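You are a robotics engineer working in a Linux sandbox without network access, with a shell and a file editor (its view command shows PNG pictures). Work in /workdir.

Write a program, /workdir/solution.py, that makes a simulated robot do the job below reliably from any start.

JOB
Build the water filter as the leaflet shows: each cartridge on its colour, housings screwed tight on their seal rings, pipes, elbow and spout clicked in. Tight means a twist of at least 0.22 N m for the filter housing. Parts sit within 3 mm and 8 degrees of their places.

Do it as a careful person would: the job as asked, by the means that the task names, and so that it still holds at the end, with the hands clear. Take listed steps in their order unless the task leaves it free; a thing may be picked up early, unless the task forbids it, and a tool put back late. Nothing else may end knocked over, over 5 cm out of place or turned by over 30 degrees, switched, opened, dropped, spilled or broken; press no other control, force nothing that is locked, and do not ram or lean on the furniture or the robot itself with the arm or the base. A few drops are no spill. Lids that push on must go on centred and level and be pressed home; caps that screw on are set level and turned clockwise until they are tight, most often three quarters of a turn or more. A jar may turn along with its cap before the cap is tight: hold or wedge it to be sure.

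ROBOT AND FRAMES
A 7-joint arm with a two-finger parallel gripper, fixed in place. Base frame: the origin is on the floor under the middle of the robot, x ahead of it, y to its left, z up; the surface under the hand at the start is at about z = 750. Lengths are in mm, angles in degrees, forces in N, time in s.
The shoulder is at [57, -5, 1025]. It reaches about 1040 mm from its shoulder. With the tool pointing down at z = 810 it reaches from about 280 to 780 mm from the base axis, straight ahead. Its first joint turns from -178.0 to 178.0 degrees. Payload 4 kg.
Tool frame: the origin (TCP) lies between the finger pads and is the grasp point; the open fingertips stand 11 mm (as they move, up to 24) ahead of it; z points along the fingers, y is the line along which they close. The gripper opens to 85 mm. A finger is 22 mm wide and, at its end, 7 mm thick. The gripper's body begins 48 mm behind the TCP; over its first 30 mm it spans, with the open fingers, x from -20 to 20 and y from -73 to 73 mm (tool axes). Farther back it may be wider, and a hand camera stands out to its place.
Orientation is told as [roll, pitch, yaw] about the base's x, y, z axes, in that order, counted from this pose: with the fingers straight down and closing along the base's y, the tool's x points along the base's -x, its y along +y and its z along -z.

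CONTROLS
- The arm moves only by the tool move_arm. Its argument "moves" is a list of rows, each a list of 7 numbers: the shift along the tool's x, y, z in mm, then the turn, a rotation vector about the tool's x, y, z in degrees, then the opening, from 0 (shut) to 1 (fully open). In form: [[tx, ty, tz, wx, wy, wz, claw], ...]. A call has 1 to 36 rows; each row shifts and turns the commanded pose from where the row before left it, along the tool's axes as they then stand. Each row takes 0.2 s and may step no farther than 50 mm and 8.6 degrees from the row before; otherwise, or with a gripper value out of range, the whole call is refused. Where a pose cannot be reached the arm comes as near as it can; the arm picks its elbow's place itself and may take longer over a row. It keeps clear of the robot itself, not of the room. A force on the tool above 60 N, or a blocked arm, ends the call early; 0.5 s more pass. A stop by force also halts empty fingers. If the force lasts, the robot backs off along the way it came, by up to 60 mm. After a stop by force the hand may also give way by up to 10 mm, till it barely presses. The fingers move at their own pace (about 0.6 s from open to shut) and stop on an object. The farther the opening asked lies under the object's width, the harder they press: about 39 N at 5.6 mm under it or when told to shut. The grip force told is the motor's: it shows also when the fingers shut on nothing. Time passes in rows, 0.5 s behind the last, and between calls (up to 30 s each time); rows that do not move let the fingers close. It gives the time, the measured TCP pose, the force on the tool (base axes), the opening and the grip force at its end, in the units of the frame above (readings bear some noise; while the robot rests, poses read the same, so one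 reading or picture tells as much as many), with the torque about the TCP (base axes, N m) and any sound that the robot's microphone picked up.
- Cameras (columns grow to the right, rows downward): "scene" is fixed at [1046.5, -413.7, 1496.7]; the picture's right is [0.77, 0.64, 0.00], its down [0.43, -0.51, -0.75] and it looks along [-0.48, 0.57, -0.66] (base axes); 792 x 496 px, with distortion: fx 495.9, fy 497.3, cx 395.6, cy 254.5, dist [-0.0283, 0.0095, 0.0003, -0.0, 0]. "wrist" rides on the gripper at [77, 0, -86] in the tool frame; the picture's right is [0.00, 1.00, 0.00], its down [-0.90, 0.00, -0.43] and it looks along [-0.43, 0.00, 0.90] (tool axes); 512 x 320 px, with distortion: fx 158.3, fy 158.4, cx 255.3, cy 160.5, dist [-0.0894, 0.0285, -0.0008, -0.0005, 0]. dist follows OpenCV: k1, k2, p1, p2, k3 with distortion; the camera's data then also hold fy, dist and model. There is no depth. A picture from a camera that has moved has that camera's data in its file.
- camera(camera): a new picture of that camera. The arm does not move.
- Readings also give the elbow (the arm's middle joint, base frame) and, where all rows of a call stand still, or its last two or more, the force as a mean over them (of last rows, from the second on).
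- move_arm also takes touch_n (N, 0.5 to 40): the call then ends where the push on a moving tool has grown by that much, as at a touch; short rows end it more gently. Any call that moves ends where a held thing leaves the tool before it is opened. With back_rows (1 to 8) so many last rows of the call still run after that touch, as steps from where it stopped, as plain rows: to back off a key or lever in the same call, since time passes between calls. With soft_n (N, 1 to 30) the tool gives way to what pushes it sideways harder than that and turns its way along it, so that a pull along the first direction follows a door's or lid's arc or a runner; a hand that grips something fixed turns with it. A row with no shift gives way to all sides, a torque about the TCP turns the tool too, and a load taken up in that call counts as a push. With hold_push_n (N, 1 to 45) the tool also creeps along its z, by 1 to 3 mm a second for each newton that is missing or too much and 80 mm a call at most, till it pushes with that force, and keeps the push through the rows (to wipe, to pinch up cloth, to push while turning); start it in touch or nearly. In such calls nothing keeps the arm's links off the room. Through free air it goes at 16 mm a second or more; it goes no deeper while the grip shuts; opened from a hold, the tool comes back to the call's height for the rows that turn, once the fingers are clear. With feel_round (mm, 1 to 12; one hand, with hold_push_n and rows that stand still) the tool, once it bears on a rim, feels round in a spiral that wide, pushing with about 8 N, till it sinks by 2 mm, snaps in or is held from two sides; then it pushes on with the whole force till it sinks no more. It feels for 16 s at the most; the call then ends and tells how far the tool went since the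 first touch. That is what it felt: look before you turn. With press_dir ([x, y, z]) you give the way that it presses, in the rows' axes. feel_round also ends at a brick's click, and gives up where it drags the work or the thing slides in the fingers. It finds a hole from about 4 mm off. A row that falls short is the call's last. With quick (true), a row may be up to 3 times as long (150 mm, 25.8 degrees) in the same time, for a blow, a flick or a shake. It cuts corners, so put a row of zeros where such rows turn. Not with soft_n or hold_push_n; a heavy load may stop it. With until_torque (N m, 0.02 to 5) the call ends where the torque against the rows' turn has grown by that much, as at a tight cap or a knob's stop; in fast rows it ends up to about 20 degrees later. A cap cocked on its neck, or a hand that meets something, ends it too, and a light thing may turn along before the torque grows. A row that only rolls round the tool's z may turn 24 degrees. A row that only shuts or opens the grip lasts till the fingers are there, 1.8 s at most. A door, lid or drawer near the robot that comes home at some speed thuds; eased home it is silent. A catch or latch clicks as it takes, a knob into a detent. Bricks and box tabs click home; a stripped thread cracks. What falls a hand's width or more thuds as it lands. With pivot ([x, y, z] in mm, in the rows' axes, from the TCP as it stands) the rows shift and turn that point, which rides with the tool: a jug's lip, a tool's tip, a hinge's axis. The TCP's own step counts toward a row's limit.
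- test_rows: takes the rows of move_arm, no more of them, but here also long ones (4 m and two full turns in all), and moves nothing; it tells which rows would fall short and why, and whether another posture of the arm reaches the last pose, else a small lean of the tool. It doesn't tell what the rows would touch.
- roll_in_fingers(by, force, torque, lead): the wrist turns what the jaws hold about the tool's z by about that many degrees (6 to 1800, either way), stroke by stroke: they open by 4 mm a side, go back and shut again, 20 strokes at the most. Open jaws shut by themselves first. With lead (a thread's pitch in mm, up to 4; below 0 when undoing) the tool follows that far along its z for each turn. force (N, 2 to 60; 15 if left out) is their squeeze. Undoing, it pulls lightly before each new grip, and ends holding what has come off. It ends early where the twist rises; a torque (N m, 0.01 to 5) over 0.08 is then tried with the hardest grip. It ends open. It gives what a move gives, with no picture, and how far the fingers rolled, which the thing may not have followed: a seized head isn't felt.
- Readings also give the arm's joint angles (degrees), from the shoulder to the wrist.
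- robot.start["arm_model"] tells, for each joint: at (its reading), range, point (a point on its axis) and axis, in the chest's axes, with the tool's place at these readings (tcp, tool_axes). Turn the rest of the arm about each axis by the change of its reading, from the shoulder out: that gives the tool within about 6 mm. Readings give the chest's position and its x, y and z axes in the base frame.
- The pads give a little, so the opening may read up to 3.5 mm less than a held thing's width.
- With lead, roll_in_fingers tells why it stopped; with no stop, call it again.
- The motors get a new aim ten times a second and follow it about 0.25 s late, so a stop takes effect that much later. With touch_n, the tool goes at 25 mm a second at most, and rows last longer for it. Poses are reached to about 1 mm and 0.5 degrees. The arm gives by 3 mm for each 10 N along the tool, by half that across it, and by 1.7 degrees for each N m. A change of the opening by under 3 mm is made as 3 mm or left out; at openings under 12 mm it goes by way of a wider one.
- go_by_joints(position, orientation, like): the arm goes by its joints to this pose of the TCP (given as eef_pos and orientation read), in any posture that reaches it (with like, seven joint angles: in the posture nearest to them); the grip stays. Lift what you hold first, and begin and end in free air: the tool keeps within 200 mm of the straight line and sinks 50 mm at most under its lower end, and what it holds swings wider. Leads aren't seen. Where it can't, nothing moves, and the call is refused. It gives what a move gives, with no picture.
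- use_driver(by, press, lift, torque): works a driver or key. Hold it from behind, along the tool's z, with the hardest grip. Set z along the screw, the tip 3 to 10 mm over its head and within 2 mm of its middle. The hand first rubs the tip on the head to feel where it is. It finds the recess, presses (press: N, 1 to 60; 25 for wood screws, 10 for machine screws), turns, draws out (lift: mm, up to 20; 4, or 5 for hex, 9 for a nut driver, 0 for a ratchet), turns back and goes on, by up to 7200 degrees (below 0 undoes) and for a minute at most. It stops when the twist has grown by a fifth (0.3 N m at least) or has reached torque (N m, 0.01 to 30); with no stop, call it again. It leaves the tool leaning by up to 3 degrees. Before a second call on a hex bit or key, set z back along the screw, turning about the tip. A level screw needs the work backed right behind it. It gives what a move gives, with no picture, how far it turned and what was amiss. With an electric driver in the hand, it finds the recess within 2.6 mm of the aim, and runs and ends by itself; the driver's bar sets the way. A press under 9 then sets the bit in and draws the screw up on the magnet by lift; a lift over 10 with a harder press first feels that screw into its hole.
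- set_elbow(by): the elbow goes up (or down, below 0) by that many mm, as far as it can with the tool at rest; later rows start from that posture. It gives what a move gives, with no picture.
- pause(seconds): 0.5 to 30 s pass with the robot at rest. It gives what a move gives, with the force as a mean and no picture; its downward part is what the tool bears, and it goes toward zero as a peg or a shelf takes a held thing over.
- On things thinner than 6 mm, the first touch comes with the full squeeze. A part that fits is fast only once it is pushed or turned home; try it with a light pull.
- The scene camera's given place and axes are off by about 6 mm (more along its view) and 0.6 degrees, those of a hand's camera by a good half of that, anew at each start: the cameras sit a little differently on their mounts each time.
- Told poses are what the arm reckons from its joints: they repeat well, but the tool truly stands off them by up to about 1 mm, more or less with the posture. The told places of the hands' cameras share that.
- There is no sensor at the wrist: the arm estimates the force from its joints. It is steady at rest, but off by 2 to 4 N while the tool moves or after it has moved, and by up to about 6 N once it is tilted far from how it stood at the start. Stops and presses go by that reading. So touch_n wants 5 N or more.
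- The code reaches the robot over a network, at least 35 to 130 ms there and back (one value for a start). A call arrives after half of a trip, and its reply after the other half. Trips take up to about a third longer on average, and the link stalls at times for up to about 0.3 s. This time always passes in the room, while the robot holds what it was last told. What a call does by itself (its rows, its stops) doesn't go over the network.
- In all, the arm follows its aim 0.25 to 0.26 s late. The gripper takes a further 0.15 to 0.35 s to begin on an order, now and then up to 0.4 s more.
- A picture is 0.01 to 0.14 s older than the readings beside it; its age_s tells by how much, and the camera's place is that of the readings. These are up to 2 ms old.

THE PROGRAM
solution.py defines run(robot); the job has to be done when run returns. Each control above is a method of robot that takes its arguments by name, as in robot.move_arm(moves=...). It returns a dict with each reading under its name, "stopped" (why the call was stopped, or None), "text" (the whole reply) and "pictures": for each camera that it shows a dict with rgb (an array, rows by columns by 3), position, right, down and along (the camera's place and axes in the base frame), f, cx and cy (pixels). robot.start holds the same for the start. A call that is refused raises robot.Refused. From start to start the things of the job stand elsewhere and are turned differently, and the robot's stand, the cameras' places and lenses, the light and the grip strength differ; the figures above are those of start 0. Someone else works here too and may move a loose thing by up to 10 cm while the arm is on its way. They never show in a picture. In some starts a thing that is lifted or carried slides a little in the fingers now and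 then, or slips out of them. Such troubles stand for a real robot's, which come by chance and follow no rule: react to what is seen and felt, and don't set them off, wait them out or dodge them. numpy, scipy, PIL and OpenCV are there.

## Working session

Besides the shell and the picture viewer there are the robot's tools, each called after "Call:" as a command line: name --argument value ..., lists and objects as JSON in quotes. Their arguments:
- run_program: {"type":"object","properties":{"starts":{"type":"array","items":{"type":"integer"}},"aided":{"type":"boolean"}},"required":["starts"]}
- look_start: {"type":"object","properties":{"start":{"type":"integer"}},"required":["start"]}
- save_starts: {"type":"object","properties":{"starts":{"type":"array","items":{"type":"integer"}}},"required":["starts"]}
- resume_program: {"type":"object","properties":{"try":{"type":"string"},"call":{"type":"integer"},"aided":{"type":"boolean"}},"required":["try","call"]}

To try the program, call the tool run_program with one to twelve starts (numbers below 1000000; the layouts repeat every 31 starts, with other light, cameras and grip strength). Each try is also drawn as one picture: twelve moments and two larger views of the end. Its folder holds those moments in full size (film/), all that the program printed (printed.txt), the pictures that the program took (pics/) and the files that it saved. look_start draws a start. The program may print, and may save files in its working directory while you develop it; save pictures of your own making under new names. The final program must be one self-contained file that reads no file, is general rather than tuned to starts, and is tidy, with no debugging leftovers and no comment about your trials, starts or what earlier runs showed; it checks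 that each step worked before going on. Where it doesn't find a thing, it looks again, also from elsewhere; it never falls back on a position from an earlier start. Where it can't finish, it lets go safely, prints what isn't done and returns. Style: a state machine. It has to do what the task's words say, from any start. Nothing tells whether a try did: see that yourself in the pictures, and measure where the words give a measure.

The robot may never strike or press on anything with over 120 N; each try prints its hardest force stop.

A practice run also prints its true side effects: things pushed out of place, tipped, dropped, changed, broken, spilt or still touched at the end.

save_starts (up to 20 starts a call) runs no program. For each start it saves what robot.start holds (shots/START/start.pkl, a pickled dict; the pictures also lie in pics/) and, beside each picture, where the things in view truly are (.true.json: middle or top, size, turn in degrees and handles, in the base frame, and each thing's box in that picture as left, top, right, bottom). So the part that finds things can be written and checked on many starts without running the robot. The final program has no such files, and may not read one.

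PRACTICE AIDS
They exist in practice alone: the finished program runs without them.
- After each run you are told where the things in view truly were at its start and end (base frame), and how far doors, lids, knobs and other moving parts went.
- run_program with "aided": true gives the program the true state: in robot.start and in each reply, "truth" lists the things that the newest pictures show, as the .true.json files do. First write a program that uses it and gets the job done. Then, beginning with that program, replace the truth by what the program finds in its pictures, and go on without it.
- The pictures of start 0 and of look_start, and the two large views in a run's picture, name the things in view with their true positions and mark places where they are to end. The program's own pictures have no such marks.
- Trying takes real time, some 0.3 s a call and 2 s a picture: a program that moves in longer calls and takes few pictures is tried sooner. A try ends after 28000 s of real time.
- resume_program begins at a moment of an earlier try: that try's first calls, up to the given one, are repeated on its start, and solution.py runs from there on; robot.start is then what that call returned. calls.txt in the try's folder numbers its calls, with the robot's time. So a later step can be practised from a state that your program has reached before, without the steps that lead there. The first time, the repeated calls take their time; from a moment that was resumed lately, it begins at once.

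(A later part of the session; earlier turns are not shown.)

```bash
cd /workdir; cat src/f_arm.py src/g_kinds.py
```

```text
# ---------------------------------------------------------------------------------------------- the arm

POINTING_DOWN = np.diag([-1.0, 1.0, -1.0])
ROWS_PER_CALL = 36
SWIVELS = np.array([0, 15, -15, 30, -30, 45, -45, 60, -60])


class Trouble(Exception):
    """A step did not go as planned; the state machine decides what to do next."""


def spin(axis, angles):
    """Rotation matrices about one coordinate axis."""
    angles = np.radians(np.atleast_1d(angles))
    i, j = (axis + 1) % 3, (axis + 2) % 3
    out = np.zeros((len(angles), 3, 3))
    out[:, axis, axis] = 1
    out[:, i, i] = out[:, j, j] = np.cos(angles)
    out[:, j, i], out[:, i, j] = np.sin(angles), -np.sin(angles)
    return out


class Kinematics:
    """The arm as a ball-jointed shoulder, an elbow and a ball-jointed wrist; good to about 2 degrees."""

    def __init__(self, start):
        model = start['arm_model']
        points = np.array(model['point'])
        self.shoulder = np.array(start['chest position']) + [*points[0, :2], points[1, 2]]
        self.upper, self.fore, self.hand = np.linalg.norm(np.diff([*points[1::2], model['tcp']], axis=0), axis=1)
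        self.low, self.high = np.array(model['range']).T
        self.span = self.upper + self.fore - 8

    def stretch(self, T):
        """How far the wrist is from the shoulder."""
        return np.linalg.norm(T[..., :3, 3] - self.hand * T[..., :3, 2] - self.shoulder, axis=-1)

    def within_reach(self, T):
        """The pose, drawn in level toward the robot as far as the arm's length and its wrist's range demand."""
        wrist = T[:3, 3] - self.hand * T[:3, 2] - self.shoulder
        allowed = np.sqrt(max((self.span - 5) ** 2 - wrist[2] ** 2, 0))
        inward = -heading(bearing(wrist))
        drawn = [shift((max(0.0, np.hypot(*wrist[:2]) - allowed) + more) * inward) @ T for more in range(0, 180, 30)]
        return next((each for each in drawn if self.postures(each)[1].any()), drawn[0])

    def postures(self, T):
        """Joint angles for a pose, one row for each swivel of the elbow; and which rows are within range."""
        distance = self.stretch(T)
        if not 250 < distance < self.span:
            return np.zeros((len(SWIVELS), 7)), np.zeros(len(SWIVELS), bool)
        wrist = T[:3, 3] - self.hand * T[:3, 2] - self.shoulder
        line = wrist / distance
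        up = unit(Z - line * line[2])
        along = (self.upper ** 2 - self.fore ** 2 + distance ** 2) / (2 * distance)
        swivel = np.radians(SWIVELS)[:, None]
        elbow = along * line + np.sqrt(self.upper ** 2 - along ** 2) * (np.cos(swivel) * up + np.sin(swivel) * np.cross(line, up))
        frame, joints = np.tile(np.eye(3), (len(SWIVELS), 1, 1)), []
        for link, sense in ((elbow / self.upper, 1), ((wrist - elbow) / self.fore, -1), (T[:3, 2] + 0 * elbow, -1)):
            local = np.einsum('nji,nj->ni', frame, link)
            swing, bend = np.degrees(np.arctan2(local[:, 1], local[:, 0])), np.degrees(np.arccos(np.clip(local[:, 2], -1, 1)))
            joints += [sense * swing, bend]
            frame = frame @ spin(2, swing) @ spin(1, bend)
        local = T[:3, 0] @ frame
        joints = np.c_[np.transpose(joints), wrap(180 - np.degrees(np.arctan2(local[:, 1], local[:, 0])))]
        margin = np.array([10, 4, 25, 4, 25, 4, 15])
        return joints, ((joints > self.low + margin) & (joints < self.high - margin)).all(1) & (joints[:, 5] > 15)

    def solve(self, *poses):
        """Joint angles for poses that follow each other without the wrist turning over; None if there are none."""
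        solved = [self.postures(T) for T in poses]
        joints, good = np.array([s[0] for s in solved]), np.array([s[1] for s in solved]).all(0)
        good &= (np.abs(np.diff(joints, axis=0)) < 120).all((0, 2))
        return joints[:, good.argmax()] if good.any() else None

    def forward(self, joints):
        """The tool's poses for rows of joint angles."""
        q = np.atleast_2d(joints).T
        upper = spin(2, q[0]) @ spin(1, q[1])
        fore = upper @ spin(2, -q[2]) @ spin(1, q[3])
        out = np.tile(np.eye(4), (q.shape[1], 1, 1))
        out[:, :3, :3] = fore @ spin(2, -q[4]) @ spin(1, q[5]) @ spin(2, 180 - q[6])
        out[:, :3, 3] = self.shoulder + self.upper * upper[..., 2] + self.fore * fore[..., 2] + self.hand * out[:, :3, 2]
        return out


def straight(start, end, step=40.0, angle=7.5):
    """Evenly spaced poses after `start` up to `end`."""
    change = untwist(inverse(start) @ end)
    count = int(max(1, np.ceil(np.linalg.norm(change[:3]) / step), np.ceil(np.linalg.norm(change[3:]) / angle)))
    return [start @ twist(change * k / count) for k in range(1, count + 1)]


def pointing(position, azimuth, lean=0.0):
    """The tool pointing down with its camera toward a bearing, and with its fingers leaning that way."""
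    return shift(position) @ turn(Z, azimuth + 180) @ pose(POINTING_DOWN) @ turn(Y, lean)


def raised(T, height):
    return shift(0, 0, height) @ T


def backed(T, distance):
    return T @ shift(0, 0, -distance)


class Arm:
    """Moves the tool through poses and keeps the latest readings."""

    STIFFNESS = 1.7  # N for each mm that a move goes on after a touch

    def __init__(self, robot):
        self.robot = robot
        self.kinematics = Kinematics(robot.start)
        self.sounds, self.opening = '', FULL_WIDTH
        self.read(robot.start)

    def read(self, reply):
        rotation = Rotation.from_euler('xyz', reply['orientation'], degrees=True).as_matrix()
        self.tool = pose(rotation @ POINTING_DOWN, reply['eef_pos'])
        self.joints = np.array(reply['joint angles'], float)
        self.force = np.array(reply.get('mean force', reply['wrist_force']), float)
        self.torque = np.array(reply['wrist_torque'], float)
        self.width, self.stopped = reply['grip_width'], reply['stopped']
        self.sounds += str(reply.get('heard', ''))

    def follow(self, poses, rest=0, **options):
        """Pass through the poses and stand still for some rows; tells whether nothing stopped the arm."""
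        poses = poses + poses[-1:] * rest
        while poses:
            poses = [T for a, b in zip([self.tool, *poses], poses) for T in straight(a, b, 48, 8.4)]
            chunk, poses = poses[:ROWS_PER_CALL], poses[ROWS_PER_CALL:]
            rows = [[*untwist(inverse(a) @ b).tolist(), self.opening / FULL_WIDTH] for a, b in zip([self.tool, *chunk], chunk)]
            self.read(self.robot.move_arm(moves=rows, **options))
            miss = untwist(inverse(chunk[-1]) @ self.tool)
            if self.stopped or np.linalg.norm(miss[:3]) > 10 or np.linalg.norm(miss[3:]) > 4:
                return False
        return True

    def move(self, target, step=40.0, rest=0, **options):
        return self.follow(straight(self.tool, target, step), rest, **options)

    def rise(self, height, **options):
        return self.move(raised(self.tool, height), **options)

    def settle(self, target, **options):
        """Move to a pose and work off what error remains."""
        for _ in range(4):
            if not self.move(target, rest=1, **options):
                return False
            miss = untwist(inverse(target) @ self.tool)
            if np.linalg.norm(miss[:3]) < 0.35 and np.linalg.norm(miss[3:]) < 0.2:
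                break
        return True

    def set_opening(self, width):
        self.opening = float(np.clip(width, 0, FULL_WIDTH))
        self.follow([self.tool])

    def pause(self, seconds=0.5):
        self.read(self.robot.pause(seconds=seconds))

    def unload(self, free_force, keep=1.0):
        """Ease off a downward push, given the upward force read in free air."""
        for _ in range(4):
            self.pause()
            push = self.force[2] - free_force
            if push < keep + 2:
                return
            self.rise((push - keep) / self.STIFFNESS * 0.7, step=4)

    def go_by_joints(self, target, joints):
        angles = Rotation.from_matrix(target[:3, :3] @ POINTING_DOWN).as_euler('xyz', degrees=True)
        try:
            self.read(self.robot.go_by_joints(position=target[:3, 3].tolist(), orientation=angles.tolist(), like=joints.tolist()))
        except self.robot.Refused:
            return False
        return not self.stopped


class Eye:
    """The hand camera, with the correction of its mount."""

    def __init__(self, arm):
        self.arm = arm
        self.white = None
        self.told_mount = inverse(arm.tool) @ View(arm.robot.start['pictures']['wrist']).told
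        self.correction = np.eye(4)

    @property
    def mount(self):
        return self.told_mount @ self.correction

    def look(self):
        self.arm.pause()
        view = View(self.arm.robot.camera(camera='wrist')['pictures']['wrist'], self.white)
        view.width = self.arm.width
        self.place(view)
        return view

    def place(self, view):
        view.pose, view.tool = view.told @ self.correction, view.told @ inverse(self.told_mount)
        mask_hand(view, view.tool, view.width)

    def calibrate(self, views, base):
        """Find the mount's correction and the base's pose together, from views of the base from several sides."""
        slack = np.r_[20, 20, 0.4, 0.1, 0.1, 5, 5, 5, 8, 0.6, 0.6, 0.6, np.tile([0.3] * 3 + [0.04] * 3, len(views))]
        state = np.zeros(len(slack))

        def cameras(state):
            return [view.told @ twist(state[6:12]) @ twist(own) for view, own in zip(views, state[12:].reshape(-1, 6))]

        for reach in (9, 7, 5, 4, 3, 2, 2):
            for view, camera in zip(views, cameras(state)):
                view.pose = camera
            found = [find_edges(view, BASE, base @ twist(state), reach) for view in views]

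            def errors(state):
                return np.concatenate([softened(edge_errors(edges, base @ twist(state), camera), reach / 4) * np.sqrt(edges.weights) * 2
                                       for edges, camera in zip(found, cameras(state))] + [state / slack])

            state = least_squares(errors, state, max_nfev=5, x_scale=slack).x
        self.correction = twist(state[6:12])
        for view in views:
            self.place(view)
        return base @ twist(state)


# ---------------------------------------------------------------------------------------------- kinds of parts

Grasp = namedtuple('Grasp', 'pose width opening cost')  # pose: the tool in the part's frame
Handle = namedtuple('Handle', 'point axis width endwise', defaults=[False])  # a rod, to be pinched across or by its ends
Rest = namedtuple('Rest', 'orientation period')  # a way to lie, and the yaw after which that looks the same


def pinches(closing, width, lows, tilts, depths=(11,), at=(0, 0), play=10.0, cost=0.0):
    """Grasps on an upright line of a part, closing along the bearing `closing`.

    The pads touch the line from a height in `lows` upward and pass it by one of `depths`; the tool leans by one of
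    `tilts` from straight down.
    """
    across, side = heading(closing), heading(closing + 90)
    grasps = {}
    for low, tilt, depth, roll in product(lows, tilts, depths, (1, -1)):
        sine, cosine = np.sin(np.radians(abs(tilt))), np.cos(np.radians(tilt))
        ahead = min(depth - 11 * cosine, 12 * sine)
        entry = max(-ahead * sine / max(cosine, 1e-3), (ahead * cosine - 11) / max(sine, 1e-3))
        toward = side if tilt >= 0 else -side
        approach = sine * toward - cosine * Z
        tip = np.array([*at, low - entry]) + ahead * toward
        tool = pose(np.array([np.cross(roll * across, approach), roll * across, approach]).T, tip - fingertip(width) * approach)
        grasps[low, tilt, round(ahead), roll] = Grasp(tool, width, width + play, cost + 0.25 * max(0, 9 - depth))
    return list(grasps.values())


@dataclass(eq=False)
class Kind:
    name: str
    shape: Shape
    count: int
    twins: list  # turns that leave the part looking the same
    rests: list
    grasps: list
    handles: tuple = ()

    def __post_init__(self):
        self.round = len(self.twins) > 2
        self.grasps = self.fitting(self.grasps)

    def fitting(self, grasps):
        """The grasps in which the open fingers clear the part."""
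        return [grasp for grasp in grasps
                if box_distance(finger_boxes(grasp.opening), apply(inverse(grasp.pose), self.shape.skin)).min() > 1.5]

    def squared(self, T):
        """Of a part's twin poses, the one nearest to its listed way of lying."""
        if self.round:
            return T @ turn(Z, np.degrees(np.arctan2(-T[2, 0], T[2, 1])))
        return max((T @ twin for twin in self.twins), key=lambda each: each[2, 1])

    def nearest_rest(self, T):
        return max(self.rests, key=lambda rest: rest.orientation[2, :3] @ T[2, :3])

    def lying(self, T, floor):
        """The pose in which the part comes to rest when it is let go at T."""
        T = self.squared(T)
        orientation = pose(T[:3, :3]) @ aligning(self.nearest_rest(T).orientation[2, :3], T[2, :3])
        return shift(*apply(T, self.shape.middle)[:2], 0) @ resting(self.shape, orientation, floor)

    def grasps_for(self, T):
        """The standard grasps, and those on the handles that suit the way the part lies."""
        grasps, down = [], -T[2, :3]
        for handle, sense in product(self.handles, (1, -1)):
            if abs(down @ handle.axis) < 0.75:
                level = unit(np.cross(down, handle.axis))
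                line = sense * (level if handle.endwise else np.array(handle.axis, float))
                under = unit(down - line * (down @ line)) if not handle.endwise else unit(np.cross(handle.axis, level))
                frame = pose(np.array([np.cross(under, line), under, line]).T, handle.point)
                for tilt, depth in product((35, 45, 60, 75, 90)[:5 if sense > 0 else 4], DEPTHS[:2]):
                    half = min(11, depth / max(np.sin(np.radians(2 * tilt)), 1e-3))
                    grasps += [grasp._replace(pose=frame @ grasp.pose)
                               for grasp in pinches(0, handle.width, (-half,), (tilt,), (depth,), cost=0.8) if grasp.pose[1, 0] < 0.3]
        return self.grasps + self.fitting(grasps)


def turns(count):
    return [turn(Z, 360 * k / count) for k in range(count)]


UPRIGHT = np.eye(4)
LEANS = np.arange(0, 91, 15)
BOTH_WAYS = np.arange(-90, 91, 15)
DEPTHS = (4.5, 6.5, 11)

PIPES = Kind('pipe', PIPE, 2, turns(2), [Rest(UPRIGHT, 180), Rest(turn(X, 90), 360)],
             pinches(0, 56, (19,), LEANS, DEPTHS) + pinches(90, 15.8, (19,), (-30, -15, 0, 15, 30), at=(20, 0), cost=5),
             [Handle((0, 0, 23), X, 56, True)] + [Handle((x, 0, 10), Z, 15.8) for x in (-20, 20)]
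             + [Handle((x, 0, 18.5), Z, 37, True) for x in (-20, 20)])
ELBOWS = Kind('elbow', ELBOW, 1, turns(1), [Rest(turn(X, 90), 360), Rest(turn(X, -90), 360), Rest(UPRIGHT, 360)],
              pinches(90, 15.8, (19,), (-45, -30, -15, 0, 15, 30, 45))
              + pinches(0, 36.9, (20,), BOTH_WAYS, DEPTHS, at=(-10.5, 0), cost=0.3),
              [Handle((0, 0, 9), Z, 15.8), Handle((0, 0, 15), Z, 15.8), Handle((-21, 0, 29), X, 15),
               Handle((0, 0, 18.5), Z, 37, True), Handle((-10.5, 0, 29), X, 36.9, True)])
SPOUTS = Kind('spout', SPOUT, 1, turns(1), [Rest(turn(Y, 90), 360), Rest(turn(Y, -90), 360), Rest(UPRIGHT, 360)],
              pinches(90, 10, (60, 80), BOTH_WAYS, DEPTHS, play=14)
              + pinches(90, 18, (20,), BOTH_WAYS, DEPTHS, cost=0.5)
              + pinches(0, 10, (80, 100), BOTH_WAYS, play=14),
              [Handle((0, 0, 25), Z, 18)] + [Handle((0, 0, z), Z, 10) for z in (60, 90)]
              + [Handle(HOOK[k], unit(np.subtract(HOOK[k + 1], HOOK[k - 1])), 12) for k in range(1, 8)])
RINGS = Kind('seal ring', RING, 3, turns(24), [Rest(UPRIGHT, 1)],
             pinches(0, 6.8, (1.5,), (0,), at=(26.65, 0), play=14)
             + pinches(0, 6.8, (2.0,), (-12, 12), (6,), at=(26.65, 0), play=14, cost=2))
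CARTRIDGES = [Kind(name, shape, 1, turns(24), [Rest(UPRIGHT, 1), Rest(turn(X, 90), 180)],
                   pinches(0, 38.6, (75,), LEANS, play=14) + pinches(0, 38.6, (45,), (75, 90), play=14))
              for name, shape in (('sediment cartridge', SEDIMENT), ('carbon cartridge', CARBON), ('mineral cartridge', MINERAL))]
HOUSINGS = Kind('housing', HOUSING, 3, turns(24), [Rest(UPRIGHT, 1), Rest(turn(X, 90), 360)],
                pinches(0, 33.8, (109,), (0, 10, 20), play=14) + pinches(0, 33.8, (112,), (30, 38, 45, 52, 60), play=14)
                + pinches(0, 53.6, (60,), (75, 90), play=14, cost=1))
KINDS = [HOUSINGS, *CARTRIDGES, RINGS, PIPES, ELBOWS, SPOUTS]
```

```bash
cd /workdir; cat src/h_scene.py src/i_plan.py
```

```text
# ---------------------------------------------------------------------------------------------- the scene

SURE, LIKELY = 0.62, 0.48  # shares of a part's edges that must be found in the pictures


@dataclass(eq=False)
class Thing:
    kind: Kind
    pose: np.ndarray
    mounted: bool = False

    @property
    def middle(self):
        return apply(self.pose, self.kind.shape.middle)

    @property
    def skin(self):
        return apply(self.pose, self.kind.shape.skin)

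    @property
    def pieces(self):
        return [apply(self.pose, piece) for piece in self.kind.shape.pieces]


def base_pattern():
    ports = np.array([(*port.start[:2], TRAY_Z + SOCKET_TOP - 4) for port in PORTS if port.colour == BLUE])
    return [Marks(outline(*BASE_HALF - 9, TRAY_Z + DECK, 35), WHITE, True),
            Marks(outline(*BASE_HALF + 12, TRAY_Z + DECK, 35), WHITE, False),
            Marks(ports, WHITE, False), Marks(ports * [1, -1.25, 1], WHITE, True)]


def tray_pattern():
    return [Marks(outline(*TRAY_HALF - inset, TRAY_Z, 45), SLATE, inset > 0) for inset in (-12, -5, 9)]


def leaflet_pattern():
    def border(inset):
        xs, zs = np.linspace(-1, 1, 15) * (LEAFLET_HALF - inset), np.linspace(30, 150, 6)
        points = np.vstack([lattice(xs, [0], [inset]), lattice(xs[[0, -1]], [0], zs)])
        return apply(shift(0, 0, TABLE_Z) @ LEAFLET_LEAN, points)

    return [Marks(border(8), WHITE, True), Marks(border(-8), WHITE, False)]


class Scene:
    """Where everything is, as far as it has been seen."""

    def __init__(self):
        self.base = self.tray = self.leaflet = None
        self.things = []
        self.ground = np.zeros((0, 3))  # places where the tray or the table has been seen

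    def loose(self, kind):
        return [thing for thing in self.things if thing.kind is kind and not thing.mounted]

    def missing(self, kind):
        return kind.count - sum(thing.kind is kind for thing in self.things)

    def fixtures(self):
        """Convex pieces of everything but the parts and the tray."""
        pieces = [] if self.base is None else [apply(self.base, piece) for piece in BASE.pieces]
        if self.leaflet is not None:
            pieces += [apply(self.leaflet, LEAFLET), apply(self.leaflet, LEAFLET_STAND)]
        return pieces

    def obstacles(self, *without):
        pieces = self.fixtures() + [thing.skin for thing in self.things if thing not in without]
        return np.vstack(pieces + ([] if self.tray is None else [apply(self.tray, TRAY.skin)]) + [np.zeros((0, 3))])

    def floor(self, points):
        """The height of the tray or the table under points."""
        if self.tray is None:
            return np.full(np.shape(points)[:-1], TRAY_Z)
        inside = (np.abs(apply(inverse(self.tray), points)[..., :2]) < TRAY_HALF + 3).all(-1)
        return np.where(inside, TRAY_Z, TABLE_Z)

    def unhidden(self, views, point, *without):
        """The views less the pixels of other parts that stand in front of a point."""
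        def in_front(thing, view):
            eye = view.pose[:3, 3]
            return np.linalg.norm(thing.skin - eye, axis=1).min() < np.linalg.norm(point - eye)

        others = [thing for thing in self.things if thing not in without]
        return [view.without([piece for thing in others if in_front(thing, view) for piece in thing.pieces]) for view in views]

    def locate_base(self, views, centre, half):
        """Search for the base; returns how well it fits."""
        guesses = Evidence(views, centre, half, 5.0).search(base_pattern(), range(0, 360, 5), 2, apart=60)
        poses = [shift(0, 0, TRAY_Z) @ guess.pose @ flip for guess in guesses for flip in turns(2)]
        fits = [fit_pose(BASE, guess, views, [12, 12, 0.5, 0.1, 0.1, 4]) for guess in poses]
        return max(fits, key=lambda fit: fit.support)

    def locate_surroundings(self, views):
        evidence = Evidence(views, self.base[:3, 3], 560, 4.0)
        rough = evidence.search(tray_pattern(), range(0, 180, 3))[0].pose
        guess = Evidence(views, rough[:3, 3], 440, 2.0).search(tray_pattern(), bearing(rough[:3, 0]) + np.arange(-2, 2.1, 0.5))[0]
        self.tray = shift(0, 0, TRAY_Z) @ guess.pose
        if self.tray[:2, 1] @ self.tray[:2, 3] < 0:
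            self.tray = self.tray @ turn(Z, 180)
        clear = [view.without([apply(self.base, BASE.skin)]) for view in views]
        guess = Evidence(clear, self.tray[:3, 3], 680, 4.0).search(leaflet_pattern(), bearing(self.tray[:3, 0]) + np.arange(-40, 41, 2))[0]
        self.leaflet = shift(0, 0, TABLE_Z) @ guess.pose if guess.score > 0.25 else None

    def neck_colours(self, views):
        """The kinds of cartridge in the order of the necks, by the colours of the necks' floors."""
        def match(kind, at):
            points = apply(self.base @ shift(*at, DECK), [12 * heading(angle) for angle in range(0, 360, 30)])[None]
            shown = [(view.sample(view.match[kind.shape.colour[0]], view.project(points)), view.shows(view.project(points))) for view in views]
            return sum((value * seen).sum() for value, seen in shown)

        return max(permutations(CARTRIDGES), key=lambda kinds: sum(match(kind, at) for kind, at in zip(kinds, NECKS)))

    def map_ground(self, views):
        """Note the places on and beside the tray where there is a surface to put things on."""
        places = apply(self.tray, lattice(np.arange(-500, 501, 20), np.arange(-130, 251, 20), [0]))
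        evidence = Evidence(views, self.tray[:3, 3], 640, 5.0)
        seen = cv2.blur(evidence.layer(GROUND, round(TRAY_Z / evidence.LEVEL)), (19, 19))
        i, j = np.rint((places[:, :2] - evidence.corner) / evidence.step).astype(int).T
        places[:, 2] = self.floor(places)
        self.ground = places[(places[:, 2] == TRAY_Z) | (seen[i, j] > 0.75)]

    def move_base(self, new):
        for thing in self.things:
            if thing.mounted:
                thing.pose = new @ inverse(self.base) @ thing.pose
        self.base = new

    def refit_base(self, views, hidden=()):
        """Fit the base anew, looking past the parts on and round it."""
        hidden = list(hidden) + [piece for thing in self.things for piece in thing.pieces if piece[:, 2].max() > TRAY_Z + DECK]
        return fit_pose(BASE, self.base, [view.without(hidden) for view in views], [3, 3, 0.5, 0.15, 0.15, 1.5])

    def refit(self, thing, views, slack=(3, 3, 2, 6, 6, 6), reaches=(6, 5, 4, 3, 2, 2), same=None):
        views = self.unhidden(best_views(views, thing.middle, 4), thing.middle, thing, same)
        if not views:
            return Fit(thing.pose, 0.0, 0)
        return fit_pose(thing.kind.shape, thing.pose, views, slack, reaches)

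    def measure(self, thing, views, square=True):
        """Fit a loose part anew; if it rests on a known surface, that sets its height."""
        fit = self.refit(thing, views)
        shape, T = thing.kind.shape, thing.kind.squared(fit.pose) if square else fit.pose
        fit = fit._replace(pose=T)
        for rest in thing.kind.rests:
            up = T[:3, :3] @ rest.orientation[2, :3]
            if angle_between(up, Z) < 3.5 and thing.kind is not SPOUTS:
                T = about(apply(T, shape.middle), aligning(up, Z)) @ T
        skin = apply(T, shape.skin)
        height = (skin[:, 2] - self.floor(skin)).min()
        excess = min((height - level for level in ((0, RAIL_TOP) if thing.kind is RINGS else (0,))), key=abs)
        if abs(excess) < 4:
            resting_fit = self.refit(Thing(thing.kind, raised(T, -excess)), views, (3, 3, 0.1, 0.2, 0.2, 4), (3, 2, 2), thing)
            if resting_fit.support > fit.support - 0.12:
                return resting_fit._replace(support=max(fit.support, resting_fit.support))
        return fit

    def plausible(self, thing):
        """A part neither floats nor passes through another."""
        skin = thing.skin
        height = (skin[:, 2] - self.floor(skin)).min()
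        others = np.vstack([apply(self.base, BASE.skin)] + [other.skin for other in self.things if other is not thing])
        others = others[np.linalg.norm(others - thing.middle, axis=1) < thing.kind.shape.reach + 10]
        gap = thing.kind.shape.distance(apply(inverse(thing.pose), others)).min() if len(others) else np.inf
        return height > -6 and gap > -4 and (height < 14 or gap < 5)

    def search(self, kind, views, centre, half, floor=TRAY_Z - 1):
        """Look for the missing parts of a kind, and add those that fit well."""
        known = [piece for thing in self.things for piece in thing.pieces]
        known += [piece for piece in self.fixtures() if floor < piece[:, 2].max() - 30]
        evidence = Evidence([view.without(known) for view in views], centre, half)
        found = []
        for rest in kind.rests:
            placed = resting(kind.shape, rest.orientation, floor + (RAIL_TOP if kind is RINGS else 0))
            yaws = np.arange(0, rest.period, 10 if kind.shape.reach > 60 else 15)
            for guess in evidence.search(pattern_of(kind.shape, placed), yaws, self.missing(kind) + 2):
                if guess.score > 0.08:
                    fit = self.refit(Thing(kind, guess.pose @ placed), views, (4, 4, 4, 10, 10, 8))
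                    found.append((fit.support, Thing(kind, fit.pose)))
        for support, thing in sorted(found, key=lambda entry: -entry[0]):
            twice = any(np.linalg.norm(thing.middle - other.middle) < 8 for other in self.loose(kind))
            if support > LIKELY and self.missing(kind) and not twice and self.plausible(thing):
                self.things.append(thing)


# ---------------------------------------------------------------------------------------------- planning

SAFE_Z = TRAY_Z + 145  # the hand and its load travel above this height, and so above every loose part
STAND_OFF = 45.0       # the hand comes at a grasp along its fingers from this far
HORIZON = 20.0         # gaps wider than this count as free
REGRASP = 3.0          # the cost of putting a part down and taking one anew
DETOUR = 16.0          # the cost taken for the rest of a way that is not worked out yet

Load = namedtuple('Load', 'shape pose width')  # pose: the part in the tool frame
Place = namedtuple('Place', 'pose rise entry final', defaults=[20.0, 0.0, False])  # entry: the height where it meets its seat
Hold = namedtuple('Hold', 'cost twin')
Route = namedtuple('Route', 'cost place')
Transfer = namedtuple('Transfer', 'cost thing grasp twin place')
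NO_HOLD, NO_ROUTE, NO_TRANSFER = Hold(np.inf, None), Route(np.inf, None), Transfer(np.inf, None, None, None, None)


class Room:
    """The free space round the hand and its load."""

    def __init__(self, scene, kinematics, *without):
        self.scene, self.kinematics = scene, kinematics
        self.points = scene.obstacles(*without)

    def hand_gap(self, tool, width):
        """How much room the hand has to spare; negative if it is too near to something."""
        boxes = hand_boxes(width)
        corners = apply(tool, box_corners(boxes))
        gaps = (corners[..., 2] - self.scene.floor(corners)).min(1)
        if (gaps > BOX_MARGINS).all():
            near = apply(inverse(tool), self.points[self.points[:, 2] > corners[..., 2].min() - HORIZON])
            near = near[((near > boxes[:, 0].min(0) - HORIZON) & (near < boxes[:, 1].max(0) + HORIZON)).all(1)]
            gaps = np.minimum(gaps, box_distance(boxes, near))
        return min((gaps - BOX_MARGINS).min(), HORIZON)

    def part_gap(self, shape, T):
        near = self.points[np.linalg.norm(self.points - apply(T, shape.middle), axis=1) < shape.reach + HORIZON]
        return min(shape.distance(apply(inverse(T), near)).min(), HORIZON) if len(near) else HORIZON

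    def above(self, tool, width, load=None, extra=0.0):
        """The pose raised to the travelling height, and drawn in if it is then out of reach."""
        points = box_corners(hand_boxes(width)).reshape(-1, 3)
        if load:
            points = np.vstack([points, apply(load.pose, load.shape.skin[::5])])
        return self.kinematics.within_reach(raised(tool, max(0.0, SAFE_Z - apply(tool, points)[:, 2].min()) + extra))

    def overhead(self, tool, width, load=None):
        """The same, but raised further where something tall is near."""
        for extra in range(0, 240, 15):
            high = self.above(tool, width, load, extra)
            if self.hand_gap(high, width) > 10 and not (load and self.part_gap(load.shape, high @ load.pose) < 8):
                return high
        raise Trouble('there is no free way')

    def access(self, tool, grasp, rise):
        """The cost of taking or leaving a part with the tool there: open along the fingers, and upward with the part."""
        gap = self.hand_gap(tool, grasp.opening)
        if gap < 0:
            return np.inf
        back, lifted = backed(tool, STAND_OFF), raised(tool, rise)
        high_back, high = self.above(back, grasp.opening), self.above(lifted, grasp.width)
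        if self.kinematics.solve(high_back, back, tool, lifted, high) is None:
            return np.inf
        for T in straight(tool, back, 23) + straight(back, high_back) + straight(tool, lifted, 35) + straight(lifted, high):
            gap = min(gap, self.hand_gap(T, grasp.opening))
            if gap < 0:
                return np.inf
        return 1.5 * float(ramp(gap, 4, 0))

    def hold(self, kind, place, grasp):
        """The cheapest of the twin ways to hold a part at a place by a grasp."""
        options = []
        for twin in kind.twins:
            tool = place.pose @ twin @ grasp.pose
            stretch = self.kinematics.stretch(np.array([tool, raised(tool, place.rise)])).max()
            lean = angle_between(tool[:3, 2], -Z)
            joints = self.kinematics.solve(tool) if lean < 70 and stretch < self.kinematics.span else None
            if joints is not None:
                strain = ramp(stretch, self.kinematics.span - 25, self.kinematics.span) + abs(joints[0, 2]) / 60
                options.append(Hold((lean / 45) ** 2 + 0.7 * (joints[0, 6] / 160) ** 2 + strain, twin))
        best = NO_HOLD
        for cost, twin in sorted(options, key=lambda option: option.cost):
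            if cost < best.cost:
                cost += self.access(place.pose @ twin @ grasp.pose, grasp, place.rise)
                best = Hold(cost, twin) if cost < best.cost else best
        return best

    def free_spots(self, kind, count, away_from=None):
        """The roomiest places, well apart, where a part can be put down."""
        spots = self.scene.ground
        spots = spots[(np.abs(np.hypot(*spots[:, :2].T) - 540) < 180)]
        if away_from is not None:
            spots = spots[np.linalg.norm(spots[:, :2] - away_from[:2], axis=1) > 190]
        tall = self.points[self.points[:, 2] > TRAY_Z + 12]
        room = np.minimum(KDTree(tall[:, :2]).query(spots[:, :2])[0], 140)
        flat = KDTree(self.points[:, :2]).query(spots[:, :2])[0]
        room = np.where(flat > min(kind.shape.reach + 6, 45), room + 0.2 * np.minimum(flat, 80), 0)
        chosen = []
        while len(chosen) < count and room.size and room.max() > 50:
            chosen.append(spots[room.argmax()])
            room[np.linalg.norm(spots - chosen[-1], axis=1) < 90] = 0
        return chosen

    def parking_places(self, kind, T, count, away_from=None):
        """Places to put down a part that is now turned like T: each as it will come to rest, and as it is held now."""
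        rest = kind.nearest_rest(T)
        as_held = rest.orientation @ aligning(T[2, :3], rest.orientation[2, :3])
        pairs = []
        for spot, yaw in product(self.free_spots(kind, count, away_from), np.arange(0, rest.period, 45)):
            poses = [shift(*spot[:2], 0) @ turn(Z, yaw) @ resting(kind.shape, orientation, spot[2] + drop)
                     for orientation, drop in ((rest.orientation, 0), (as_held, 2))]
            if self.part_gap(kind.shape, poses[0]) > 4:
                pairs.append([Place(each) for each in poses])
        return pairs


class Planner:
    """Chooses the next transfer that brings a part nearer to its goal: directly, by way of a new grasp, or after
    another part has been moved out of the way."""

    def __init__(self, scene, kinematics):
        self.scene, self.kinematics = scene, kinematics
        self.failed = []  # (kind, grasp) of picks that went wrong

    def room(self, *without):
        return Room(self.scene, self.kinematics, *without)

    def doubt(self, kind, grasp):
        return 2.5 * sum(kind is other and np.abs(untwist(inverse(bad.pose) @ grasp.pose)).max() < 8 for other, bad in self.failed)

    @staticmethod
    def lift(kind):
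        """How far a part goes straight up to come free of what it stands in."""
        return 40.0 if kind is SPOUTS else 20.0

    def starts(self, thing, grasps, *without):
        """How each grasp can take the part where it is."""
        room, place = self.room(thing, *without), Place(thing.pose, self.lift(thing.kind))
        return [room.hold(thing.kind, place, grasp) for grasp in grasps]

    def ease(self, thing):
        return min(hold.cost + grasp.cost for grasp, hold in zip(thing.kind.grasps, self.starts(thing, thing.kind.grasps)))

    def cheapest(self, thing, grasps, starts, routes):
        options = [Transfer(hold.cost + grasp.cost + route.cost + self.doubt(thing.kind, grasp), thing, grasp, hold.twin, route.place)
                   for grasp, hold, route in zip(grasps, starts, routes) if np.isfinite(hold.cost + route.cost)]
        return min(options, key=lambda transfer: transfer.cost, default=NO_TRANSFER)

    @staticmethod
    def route(room, kind, place, grasp, onward=0.0):
        cost, twin = room.hold(kind, place, grasp)
        return NO_ROUTE if twin is None else Route(cost + onward, place._replace(pose=place.pose @ twin))

    def by_way_of(self, room, kind, grasps, routes, stops, usable, limit=np.inf):
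        """The routes, bettered for the usable grasps by leaving the part at a stop and taking it anew.

        A stop lists the place where the part comes to rest, then any others at which it may be let go for that.
        """
        better = list(routes)
        takers = sorted(zip(kind.grasps, routes), key=lambda pair: pair[0].cost + pair[1].cost)
        for stop in stops:
            onward = limit
            for grasp, route in takers:
                if grasp.cost + route.cost < onward:
                    onward = min(onward, room.hold(kind, stop[0], grasp).cost + grasp.cost + route.cost)
            for i, (k, place) in product(usable, enumerate(stop)):
                if onward + REGRASP + k < better[i].cost:
                    better[i] = min(better[i], self.route(room, kind, place, grasps[i], onward + REGRASP + k), key=lambda r: r.cost)
        return better

    def aside(self, thing, away_from):
        """The transfer that takes a part to a free spot."""
        room, grasps = self.room(thing), thing.kind.grasps_for(thing.pose)
        starts = self.starts(thing, grasps)
        usable = [i for i, hold in enumerate(starts) if hold.twin is not None]
        stops = room.parking_places(thing.kind, thing.pose, 2, away_from)
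        routes = self.by_way_of(room, thing.kind, grasps, [NO_ROUTE] * len(grasps), stops, usable, 0.0)
        return self.cheapest(thing, grasps, starts, routes)

    def plan(self, thing, goal, stations):
        """stations: places where the part can stand upright for a new grasp."""
        kind, room, grasps = thing.kind, self.room(thing), thing.kind.grasps_for(thing.pose)
        starts = self.starts(thing, grasps)
        usable = [i for i, hold in enumerate(starts) if hold.twin is not None]
        routes = [self.route(room, kind, goal, grasp) for grasp in kind.grasps] + [NO_ROUTE] * (len(grasps) - len(kind.grasps))
        best = self.cheapest(thing, grasps, starts, routes)
        stops = [[place] for place in stations if room.part_gap(kind.shape, raised(place.pose, place.entry + 8)) > 5]
        if stops and best.cost > REGRASP + 2:
            routes = self.by_way_of(room, kind, grasps, routes, stops, range(len(kind.grasps)))
            best = self.cheapest(thing, grasps, starts, routes)
        if best.cost > (REGRASP + 2) * (2 if stops else 1):
            parked = self.by_way_of(room, kind, grasps, routes, room.parking_places(kind, thing.pose, 3), usable, DETOUR)
            best = self.cheapest(thing, grasps, starts, parked)
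        return self.after_clearing(thing, grasps, routes, best)

    def after_clearing(self, thing, grasps, routes, best):
        """The first move of a cheaper plan that takes neighbours out of the way, if there is one."""
        near = sorted((other for other in self.scene.things if other is not thing and not other.mounted),
                      key=lambda other: np.linalg.norm(other.middle[:2] - thing.middle[:2]))[:4]
        routes = [route._replace(cost=min(route.cost, DETOUR)) for route in routes]
        ideal = self.cheapest(thing, grasps, self.starts(thing, grasps, *near), routes).cost if best.cost > REGRASP else np.inf
        for group in (group for size in (1, 2, 3) for group in combinations(near, size)):
            if ideal + REGRASP * len(group) < best.cost:
                cost = self.cheapest(thing, grasps, self.starts(thing, grasps, *group), routes).cost + REGRASP * (len(group) - 1)
                if cost + REGRASP < best.cost:
                    clearing = min((self.aside(other, thing.middle) for other in group), key=lambda transfer: transfer.cost)
                    best = min(best, clearing._replace(cost=cost + clearing.cost), key=lambda transfer: transfer.cost)
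        return best
```

```bash
cd /workdir; cat src/j_move.py; sed -n 1,330p src/k_machine.py
```

```text
# ---------------------------------------------------------------------------------------------- moving about


class Mover:
    """Takes the hand, and the part that it holds, from place to place and looks at things."""

    def __init__(self, arm, eye, scene):
        self.arm, self.eye, self.scene = arm, eye, scene
        self.carried = self.load = None

    def room(self):
        return Room(self.scene, self.arm.kinematics, self.carried)

    def holds(self):
        return self.load is not None and self.arm.width > max(2.5, self.load.width - 6)

    def require(self, arrived):
        if self.load and not self.holds():
            raise Trouble(f'the {self.carried.kind.name} slipped out of the fingers')
        if not arrived:
            raise Trouble(f'a move ended early: {self.arm.stopped or "out of reach"}')

    def travel(self, target):
        """Rise, swing over at the travelling height and come down to the target."""
        arm, room = self.arm, self.room()
        step = 25.0 if self.load else 40.0
        high, end = (room.overhead(T, arm.width, self.load) for T in (arm.tool, target))
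        solved = arm.kinematics.solve(end)
        if solved is None:
            raise Trouble('the place is out of reach')
        if np.linalg.norm(high[:3, 3] - arm.tool[:3, 3]) > 3:
            self.require(arm.move(high, step) or np.linalg.norm(arm.force) < 15)
        count = int(max(np.abs(solved[0] - arm.joints).max() / 6.5, np.linalg.norm(end[:3, 3] - arm.tool[:3, 3]) / step)) + 1
        shares = np.linspace(0, 1, count + 1)[:, None]
        path = arm.kinematics.forward(arm.joints + shares * (solved[0] - arm.joints))
        offset = untwist(inverse(path[0]) @ arm.tool)
        path = [room.overhead(T @ twist(offset * (1 - share)), arm.width, self.load) for T, share in zip(path[1:-1], shares[1:])]
        if not arm.follow(path + [end]):
            self.require(np.linalg.norm(arm.force) < 15)
            self.require(arm.move(room.overhead(raised(arm.tool, 50), arm.width, self.load), step) or np.linalg.norm(arm.force) < 15)
            self.require(arm.go_by_joints(room.overhead(raised(end, 50), arm.width, self.load), solved[0]))
            self.require(arm.move(end, step))
        if end[2, 3] > target[2, 3] + 0.5:
            self.require(arm.move(target, step))
        self.require(True)

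    def viewpoint(self, point, height, aside=0.0, azimuth=0.0, leans=(0, 15, 30, 45)):
        """A tool pose whose camera looks down on a point, from a little to its side."""
        radial = bearing(point)
        for lean in leans:
            tool = pointing((0, 0, 0), radial + azimuth, lean)
            camera = point + height * (Z - np.tan(np.radians(lean - 8)) * heading(radial + azimuth)) + aside * heading(radial + 90)
            tool = shift(camera - (tool @ self.eye.mount)[:3, 3]) @ tool
            if self.arm.kinematics.stretch(tool) < self.arm.kinematics.span - 10:
                break
        return self.room().overhead(tool, self.arm.width, self.load)

    def look_at(self, point, height=240.0, **options):
        self.travel(self.viewpoint(point, height, **options))
        return self.eye.look()

    def take(self, thing, grasp):
        """Close the fingers on a part that lies between them."""
        self.arm.set_opening(0)
        self.arm.pause()
        if not -4.5 < self.arm.width - grasp.width < 4:
            self.arm.set_opening(grasp.opening)
            raise Trouble(f'the fingers closed to {self.arm.width:.0f} mm, not on the {thing.kind.name}')
        held = inverse(self.arm.tool) @ thing.pose
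        self.carried, self.load = thing, Load(thing.kind.shape, shift(0, -(held @ grasp.pose)[1, 3], 0) @ held, self.arm.width)

    def let_go(self, opening):
        """Open the fingers and draw them back."""
        self.carried.pose = self.arm.tool @ self.load.pose
        self.carried = self.load = None
        self.arm.set_opening(opening)
        self.require(self.arm.move(backed(self.arm.tool, STAND_OFF), 12))


# ---------------------------------------------------------------------------------------------- the job

PUSH = 32.0          # the firmest push on a plug
TIGHT = 0.4          # N m; the twist that a housing is screwed to
PITCH = 3.0
MOST_TROUBLES, MOST_TRANSFERS = 8, 14

# Heights over the base's foot: where a part ends, where it is let go, and where it meets its seat; and its free way above.
Seating = namedtuple('Seating', 'home release rim rise')
PLUGGED = Seating(40.0, 40.0, SOCKET_TOP, 25.0)
STANDING = Seating(45.8, 45.8, SOCKET_TOP, 20.0)
SLIPPED_ON = Seating(DECK, NECK_TOP, NECK_TOP, 20.0)
LOWERED_IN = Seating(DECK, DECK, NECK_TOP, 35.0)
SCREWED_ON = Seating(40.5, 49.6, NECK_TOP, 98.0)
Step = namedtuple('Step', 'kind at seating')

HELD, SLID = (0.8, 0.4, 0.8, 1.2, 2.0, 1.2), (6, 1, 6, 5, 15, 5)  # slack of a part's pose in the fingers


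class State(Enum):
    FIND_KIT = auto()
    SURVEY = auto()
    NEXT_STEP = auto()
    LOCATE = auto()
    PLAN = auto()
    PICK = auto()
    CARRY = auto()
    SEAT = auto()
    SET_DOWN = auto()
    CHECK = auto()
    PRESS_RING = auto()
    SCREW = auto()
    INSPECT = auto()
    RECOVER = auto()
    GIVE_UP = auto()
    END = auto()


class Builder:
    """The state machine: each state is the method of its name and returns the next state."""

    def __init__(self, robot):
        self.robot = robot
        self.arm, self.scene = Arm(robot), Scene()
        self.eye = Eye(self.arm)
        self.mover = Mover(self.arm, self.eye, self.scene)
        self.planner = Planner(self.scene, self.arm.kinematics)
        self.steps, self.done = None, []  # done: the parts that are in place, in the order of the steps
        self.part = self.transfer = self.origin = self.grip = None
        self.views = []
        self.troubles = self.transfers = 0

    def run(self):
        state = State.FIND_KIT
        while state is not State.END:
            try:
                state = getattr(self, state.name.lower())()
            except (Trouble, self.robot.Refused) as trouble:
                print(f'{state.name}: {trouble}')
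                self.troubles += 1
                state = State.END if state is State.GIVE_UP else State.GIVE_UP if self.troubles > MOST_TROUBLES else State.RECOVER

    @property
    def step(self):
        return self.steps[len(self.done)]

    def seat_pose(self, step, height):
        return self.scene.base @ shift(*step.at, height)

    def place_for(self, seating, yaw=0.0):
        T = self.seat_pose(self.step, seating.release) @ turn(Z, yaw)
        return Place(T, seating.rise, seating.rim - seating.release, seating is self.step.seating)

    # ------------------------------------------------------------------ finding things

    def find_kit(self):
        """Find the base, set the hand camera right by it, and read the order of the cartridges off its necks."""
        arm, scene, mover = self.arm, self.scene, self.mover
        overview = View(self.robot.camera(camera='scene')['pictures']['scene'])
        fit = scene.locate_base([overview], (450, 0), 750)
        radial = bearing(fit.pose[:3, 3] if fit.support > LIKELY else arm.tool[:3, 3])
        high = pointing(430 * heading(radial) + 1100 * Z, radial)
        mover.require(arm.go_by_joints(high, arm.kinematics.solve(high)[0]))
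        views = [self.eye.look()]
        self.eye.white = views[0].white
        if fit.support < LIKELY or self.troubles:
            for side in (-50, 50, 0):
                mover.travel(turn(Z, side) @ high)
                views.append(self.eye.look())
            fit = scene.locate_base(views, (450, 0), 750)
        scene.base = fit.pose
        scene.locate_surroundings(views + [overview])
        deck = apply(scene.base, (0, 0, DECK))
        self.views = [mover.look_at(deck, 225, azimuth=azimuth, leans=(lean,))
                      for azimuth, lean in ((115, 0), (0, 0), (0, 35), (-110, 0), (-110, -20))]
        scene.base = scene.locate_base(self.views, deck, 120).pose
        self.views += self.sweep()
        scene.base = self.eye.calibrate(self.views, scene.base)
        if scene.refit_base(self.views[:5]).support < SURE:
            raise Trouble('the base is not found')
        scene.locate_surroundings(self.views)
        scene.map_ground(self.views)
        self.steps = ([Step(PIPES, at, PLUGGED) for at in PIPE_SEATS] + [Step(ELBOWS, INLET, PLUGGED)]
                      + [Step(RINGS, at, SLIPPED_ON) for at in NECKS]
                      + [Step(kind, at, LOWERED_IN) for kind, at in zip(scene.neck_colours(self.views[:5]), NECKS)]
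                      + [Step(HOUSINGS, at, SCREWED_ON) for at in NECKS] + [Step(SPOUTS, OUTLET, PLUGGED)])
        self.find_parts()
        return State.NEXT_STEP

    def sweep(self, xs=(-340, -170, 0, 170, 340), ys=(-80, 90), height=300):
        """Views of the tray from a grid of places above it."""
        places = [(x, y, 0) for k, x in enumerate(xs) for y in ys[::(-1) ** k]]
        return [self.mover.look_at(apply(self.scene.tray, place), height) for place in places]

    def find_parts(self):
        scene = self.scene
        scene.things = [thing for thing in scene.things if thing.mounted]
        for floor, centre, half in ((TRAY_Z - 1, scene.tray, 600), (TRAY_Z + DECK, scene.base, 180)):
            for kind in KINDS:
                if scene.missing(kind):
                    scene.search(kind, self.views, centre[:3, 3], half, floor)
        self.part = None

    def survey(self):
        """Find the base and the loose parts anew; look from further places if one is missing."""
        scene = self.scene
        self.arm.set_opening(FULL_WIDTH)
        self.views = self.sweep()
        fit = scene.refit_base(self.views)
        if fit.support < LIKELY:
            fit = max(fit, scene.locate_base(self.views, scene.tray[:3, 3], 500), key=lambda each: each.support)
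        scene.move_base(fit.pose)
        self.find_parts()
        if any(scene.missing(kind) for kind in KINDS):
            self.views += self.sweep((480, 255, 85, -85, -255, -480), (-150, 0, 200), 250)
            self.find_parts()
        if len(self.done) < len(self.steps) and not scene.loose(self.step.kind):
            self.troubles += 2
            raise Trouble(f'no {self.step.kind.name} is found')
        return State.NEXT_STEP

    def next_step(self):
        if len(self.done) == len(self.steps):
            return State.INSPECT
        loose = self.scene.loose(self.step.kind)
        if not loose:
            return State.SURVEY
        home = self.seat_pose(self.step, 0)[:2, 3]
        at_seat = [thing for thing in loose if np.linalg.norm(thing.pose[:2, 3] - home) < 25]
        self.part = min(at_seat or loose, key=self.planner.ease)
        return State.LOCATE

    def locate(self):
        """Measure the step's part closely, and see whether the parts round it are still where they were."""
        scene, part = self.scene, self.part
        self.arm.set_opening(FULL_WIDTH)
        centre = part.middle
        self.views = [self.mover.look_at(np.r_[centre[:2], TRAY_Z], aside=aside, height=250) for aside in (80, -80)]
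        lost = []
        for thing in [thing for thing in scene.things if not thing.mounted and np.linalg.norm(thing.middle - centre) < 260]:
            fit = scene.measure(thing, self.views)
            if fit.support > LIKELY:
                thing.pose = fit.pose
            elif thing is part or (fit.support < 0.25 and fit.sought > 40):
                lost.append(thing)
        scene.things = [thing for thing in scene.things if thing not in lost]
        for thing in lost:
            scene.search(thing.kind, self.views, thing.middle, 170)
        if any(scene.missing(thing.kind) for thing in lost):
            raise Trouble(f'a {lost[0].kind.name} is no longer where it was')
        return State.NEXT_STEP if part in lost else State.PLAN

    # ------------------------------------------------------------------ moving a part

    def plan(self):
        self.transfers += 1
        if self.transfers > MOST_TRANSFERS:
            return State.GIVE_UP
        step = self.step
        stations = [self.place_for(STANDING, yaw) for yaw in range(0, 360, 30)] if step.kind in (ELBOWS, SPOUTS) else []
        self.transfer = self.planner.plan(self.part, self.place_for(step.seating), stations)
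        if self.transfer is NO_TRANSFER:
            raise Trouble(f'the {step.kind.name} cannot be taken')
        return State.PICK

    def pick(self):
        """Look once more from just before the part, then take it and lift it."""
        arm, scene, mover = self.arm, self.scene, self.mover
        _, thing, grasp, twin, _ = self.transfer
        arm.set_opening(grasp.opening)
        planned = thing.pose @ twin @ grasp.pose
        mover.travel(backed(planned, STAND_OFF))
        view = self.eye.look()
        fit = scene.measure(thing, self.views + [view], square=False)
        near = scene.refit(Thing(thing.kind, fit.pose), [view], (0.7, 0.7, 0.5, 1, 1, 1), (3, 2), thing)
        if near.support < 0.33:
            self.troubles += 1
            return State.LOCATE
        thing.pose = fit.pose @ twin
        tool = thing.pose @ grasp.pose
        if self.planner.room(thing).hand_gap(tool, grasp.opening) < -1:
            self.views.append(view)
            return State.PLAN
        try:
            mover.require(arm.move(backed(tool, 14)) and arm.settle(tool, touch_n=9))
            mover.take(thing, grasp)
            self.origin = Place(thing.pose)
            mover.require(arm.rise(self.planner.lift(thing.kind), step=8))
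        except Trouble:
            self.planner.failed.append((thing.kind, grasp))
            raise
        self.grip = mover.load.pose
        return State.CARRY

    def examine_load(self):
        """Measure how the part sits in the fingers, and where the base is if the picture shows it well."""
        mover, view = self.mover, self.eye.look()
        mover.require(True)
        shape, guess = mover.load.shape, view.tool @ self.grip
        pads = view.tool @ shift(0, 0, fingertip(self.arm.width) - 6)
        fit = fit_pose(shape, guess, [view], HELD, (4, 3, 2, 2), pads)
        if fit.support < 0.75:
            nudges = [np.array([x, 0, z, 0, tilt, 0]) for x, z, tilt in
                      ((0, 0, 0), (5, 0, 0), (-5, 0, 0), (0, 5, 0), (0, 10, 0), (0, 0, 12), (0, 0, -12), (0, 0, 25), (0, 0, -25))]
            slid = max((fit_pose(shape, guess, [view], SLID, frame=pads, nudge=nudge) for nudge in nudges), key=lambda each: each.support)
            if slid.support > max(fit.support + 0.12, 0.4):
                fit, self.grip = slid, inverse(view.tool) @ slid.pose
        mover.load = mover.load._replace(pose=inverse(view.tool) @ fit.pose)
        mover.carried.pose = fit.pose
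        return view

    def goal_tool(self):
        return self.transfer.place.pose @ inverse(self.mover.load.pose)

    def align(self, height):
        """Look at the part and the base together, and bring the part over its seat at a height above its goal."""
        scene, place = self.scene, self.transfer.place
        fit = scene.refit_base([self.examine_load()])
        if fit.support < 0.4 and fit.sought > 60:
            raise Trouble('the base is no longer where it was')
        if fit.support > 0.4:
            self.transfer = self.transfer._replace(place=place._replace(pose=fit.pose @ inverse(scene.base) @ place.pose))
            scene.move_base(fit.pose)
        self.check_room()
        self.mover.require(self.arm.settle(raised(self.goal_tool(), height), touch_n=9))

    def check_room(self):
        if self.mover.room().hand_gap(self.goal_tool(), self.arm.width) < -2.5:
            raise Trouble('the part sits too badly in the fingers')

    def carry(self):
        place = self.transfer.place
        self.examine_load()
        self.check_room()
        self.mover.travel(raised(self.goal_tool(), place.rise))
        return State.SEAT if place.final or place.entry else State.SET_DOWN

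    def set_down(self):
        """Lower the part until it touches, and let it go."""
        arm, mover = self.arm, self.mover
        self.examine_load()
        goal = self.goal_tool()
        mover.require(arm.move(raised(goal, 8), touch_n=8))
        free = self.free_force()
        arm.move(raised(goal, -6), step=1.5, touch_n=5)
        arm.unload(free)
        mover.require(True)
        thing = mover.carried
        mover.let_go(max(self.transfer.grasp.opening, arm.width + 10))
        thing.pose = thing.kind.lying(thing.pose, self.scene.floor(thing.middle))
        return State.LOCATE

    # ------------------------------------------------------------------ seating a part

    def free_force(self):
        self.arm.pause()
        return self.arm.force[2]

    def seat(self):
        arm, mover, kind = self.arm, self.mover, self.step.kind
        entry, final = self.transfer.place.entry, self.transfer.place.final
        if kind is HOUSINGS:
            self.align(self.transfer.place.rise)
            mover.require(arm.move(raised(self.goal_tool(), entry + 7), 10, touch_n=9))
        else:
            self.align(entry + 7)
        self.align(entry + 3)
        goal, free = self.goal_tool(), self.free_force()
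        arm.move(raised(goal, -3 if kind is RINGS else -1.5 if final else 0), step=1.5, touch_n=6)
        if entry and arm.tool[2, 3] - goal[2, 3] > max(entry - 2.5, entry / 2):
            self.feel_for_seat(goal, free)
        if final and self.step.seating is PLUGGED:
            self.click_in(free)
        arm.unload(free)
        mover.require(True)
        mover.let_go(max(self.transfer.grasp.opening, arm.width + 8))
        return State.CHECK if final else State.LOCATE

    def feel_for_seat(self, goal, free):
        """The part stands on the rim of its seat: feel round for the opening."""
        arm, rim = self.arm, self.arm.tool[2, 3]
        arm.follow([arm.tool] * 3, hold_push_n=7, feel_round=4, press_dir=(-arm.tool[2, :3]).tolist())
        arm.unload(free)
        self.mover.require(True)
        if arm.tool[2, 3] > rim - 1.5 and arm.tool[2, 3] > goal[2, 3] + 2:
            raise Trouble(f'the {self.step.kind.name} does not go into its seat')
        arm.move(raised(arm.tool, goal[2, 3] - 1 - arm.tool[2, 3]), step=1.5, touch_n=6)

    def click_in(self, free):
        arm = self.arm
        for _ in range(12):
            arm.rise(-3, rest=2)
            push = arm.force[2] - free
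            if push > (15 if 'snap' in arm.sounds else PUSH) or not self.mover.holds():
                break
        if 'snap' not in arm.sounds:
            arm.unload(free)
            raise Trouble(f'the {self.step.kind.name} does not click in')

    def seen_at_seat(self, step, part, views, heights):
        """The best fit of a part near its seat, and how far that is from its place: shift and turn."""
        homes = [self.seat_pose(step, 0) @ twin for twin in step.kind.twins]
        home = min(homes, key=lambda T: np.linalg.norm(untwist(inverse(T) @ part.pose)[3:]))
        fits = [self.scene.refit(Thing(step.kind, raised(home, height)), views, (1.5, 1.5, 2, 4, 4, 4), (4, 3, 2, 2), part)
                for height in heights]
        fit = max(fits, key=lambda each: each.support)
        return fit, untwist(inverse(raised(home, heights[0])) @ fit.pose)

    def look_at_seat(self, step, part, first=()):
        views = list(first) + [self.mover.look_at(self.seat_pose(step, DECK)[:3, 3], 225, aside=aside) for aside in (90, -90)[len(first):]]
```

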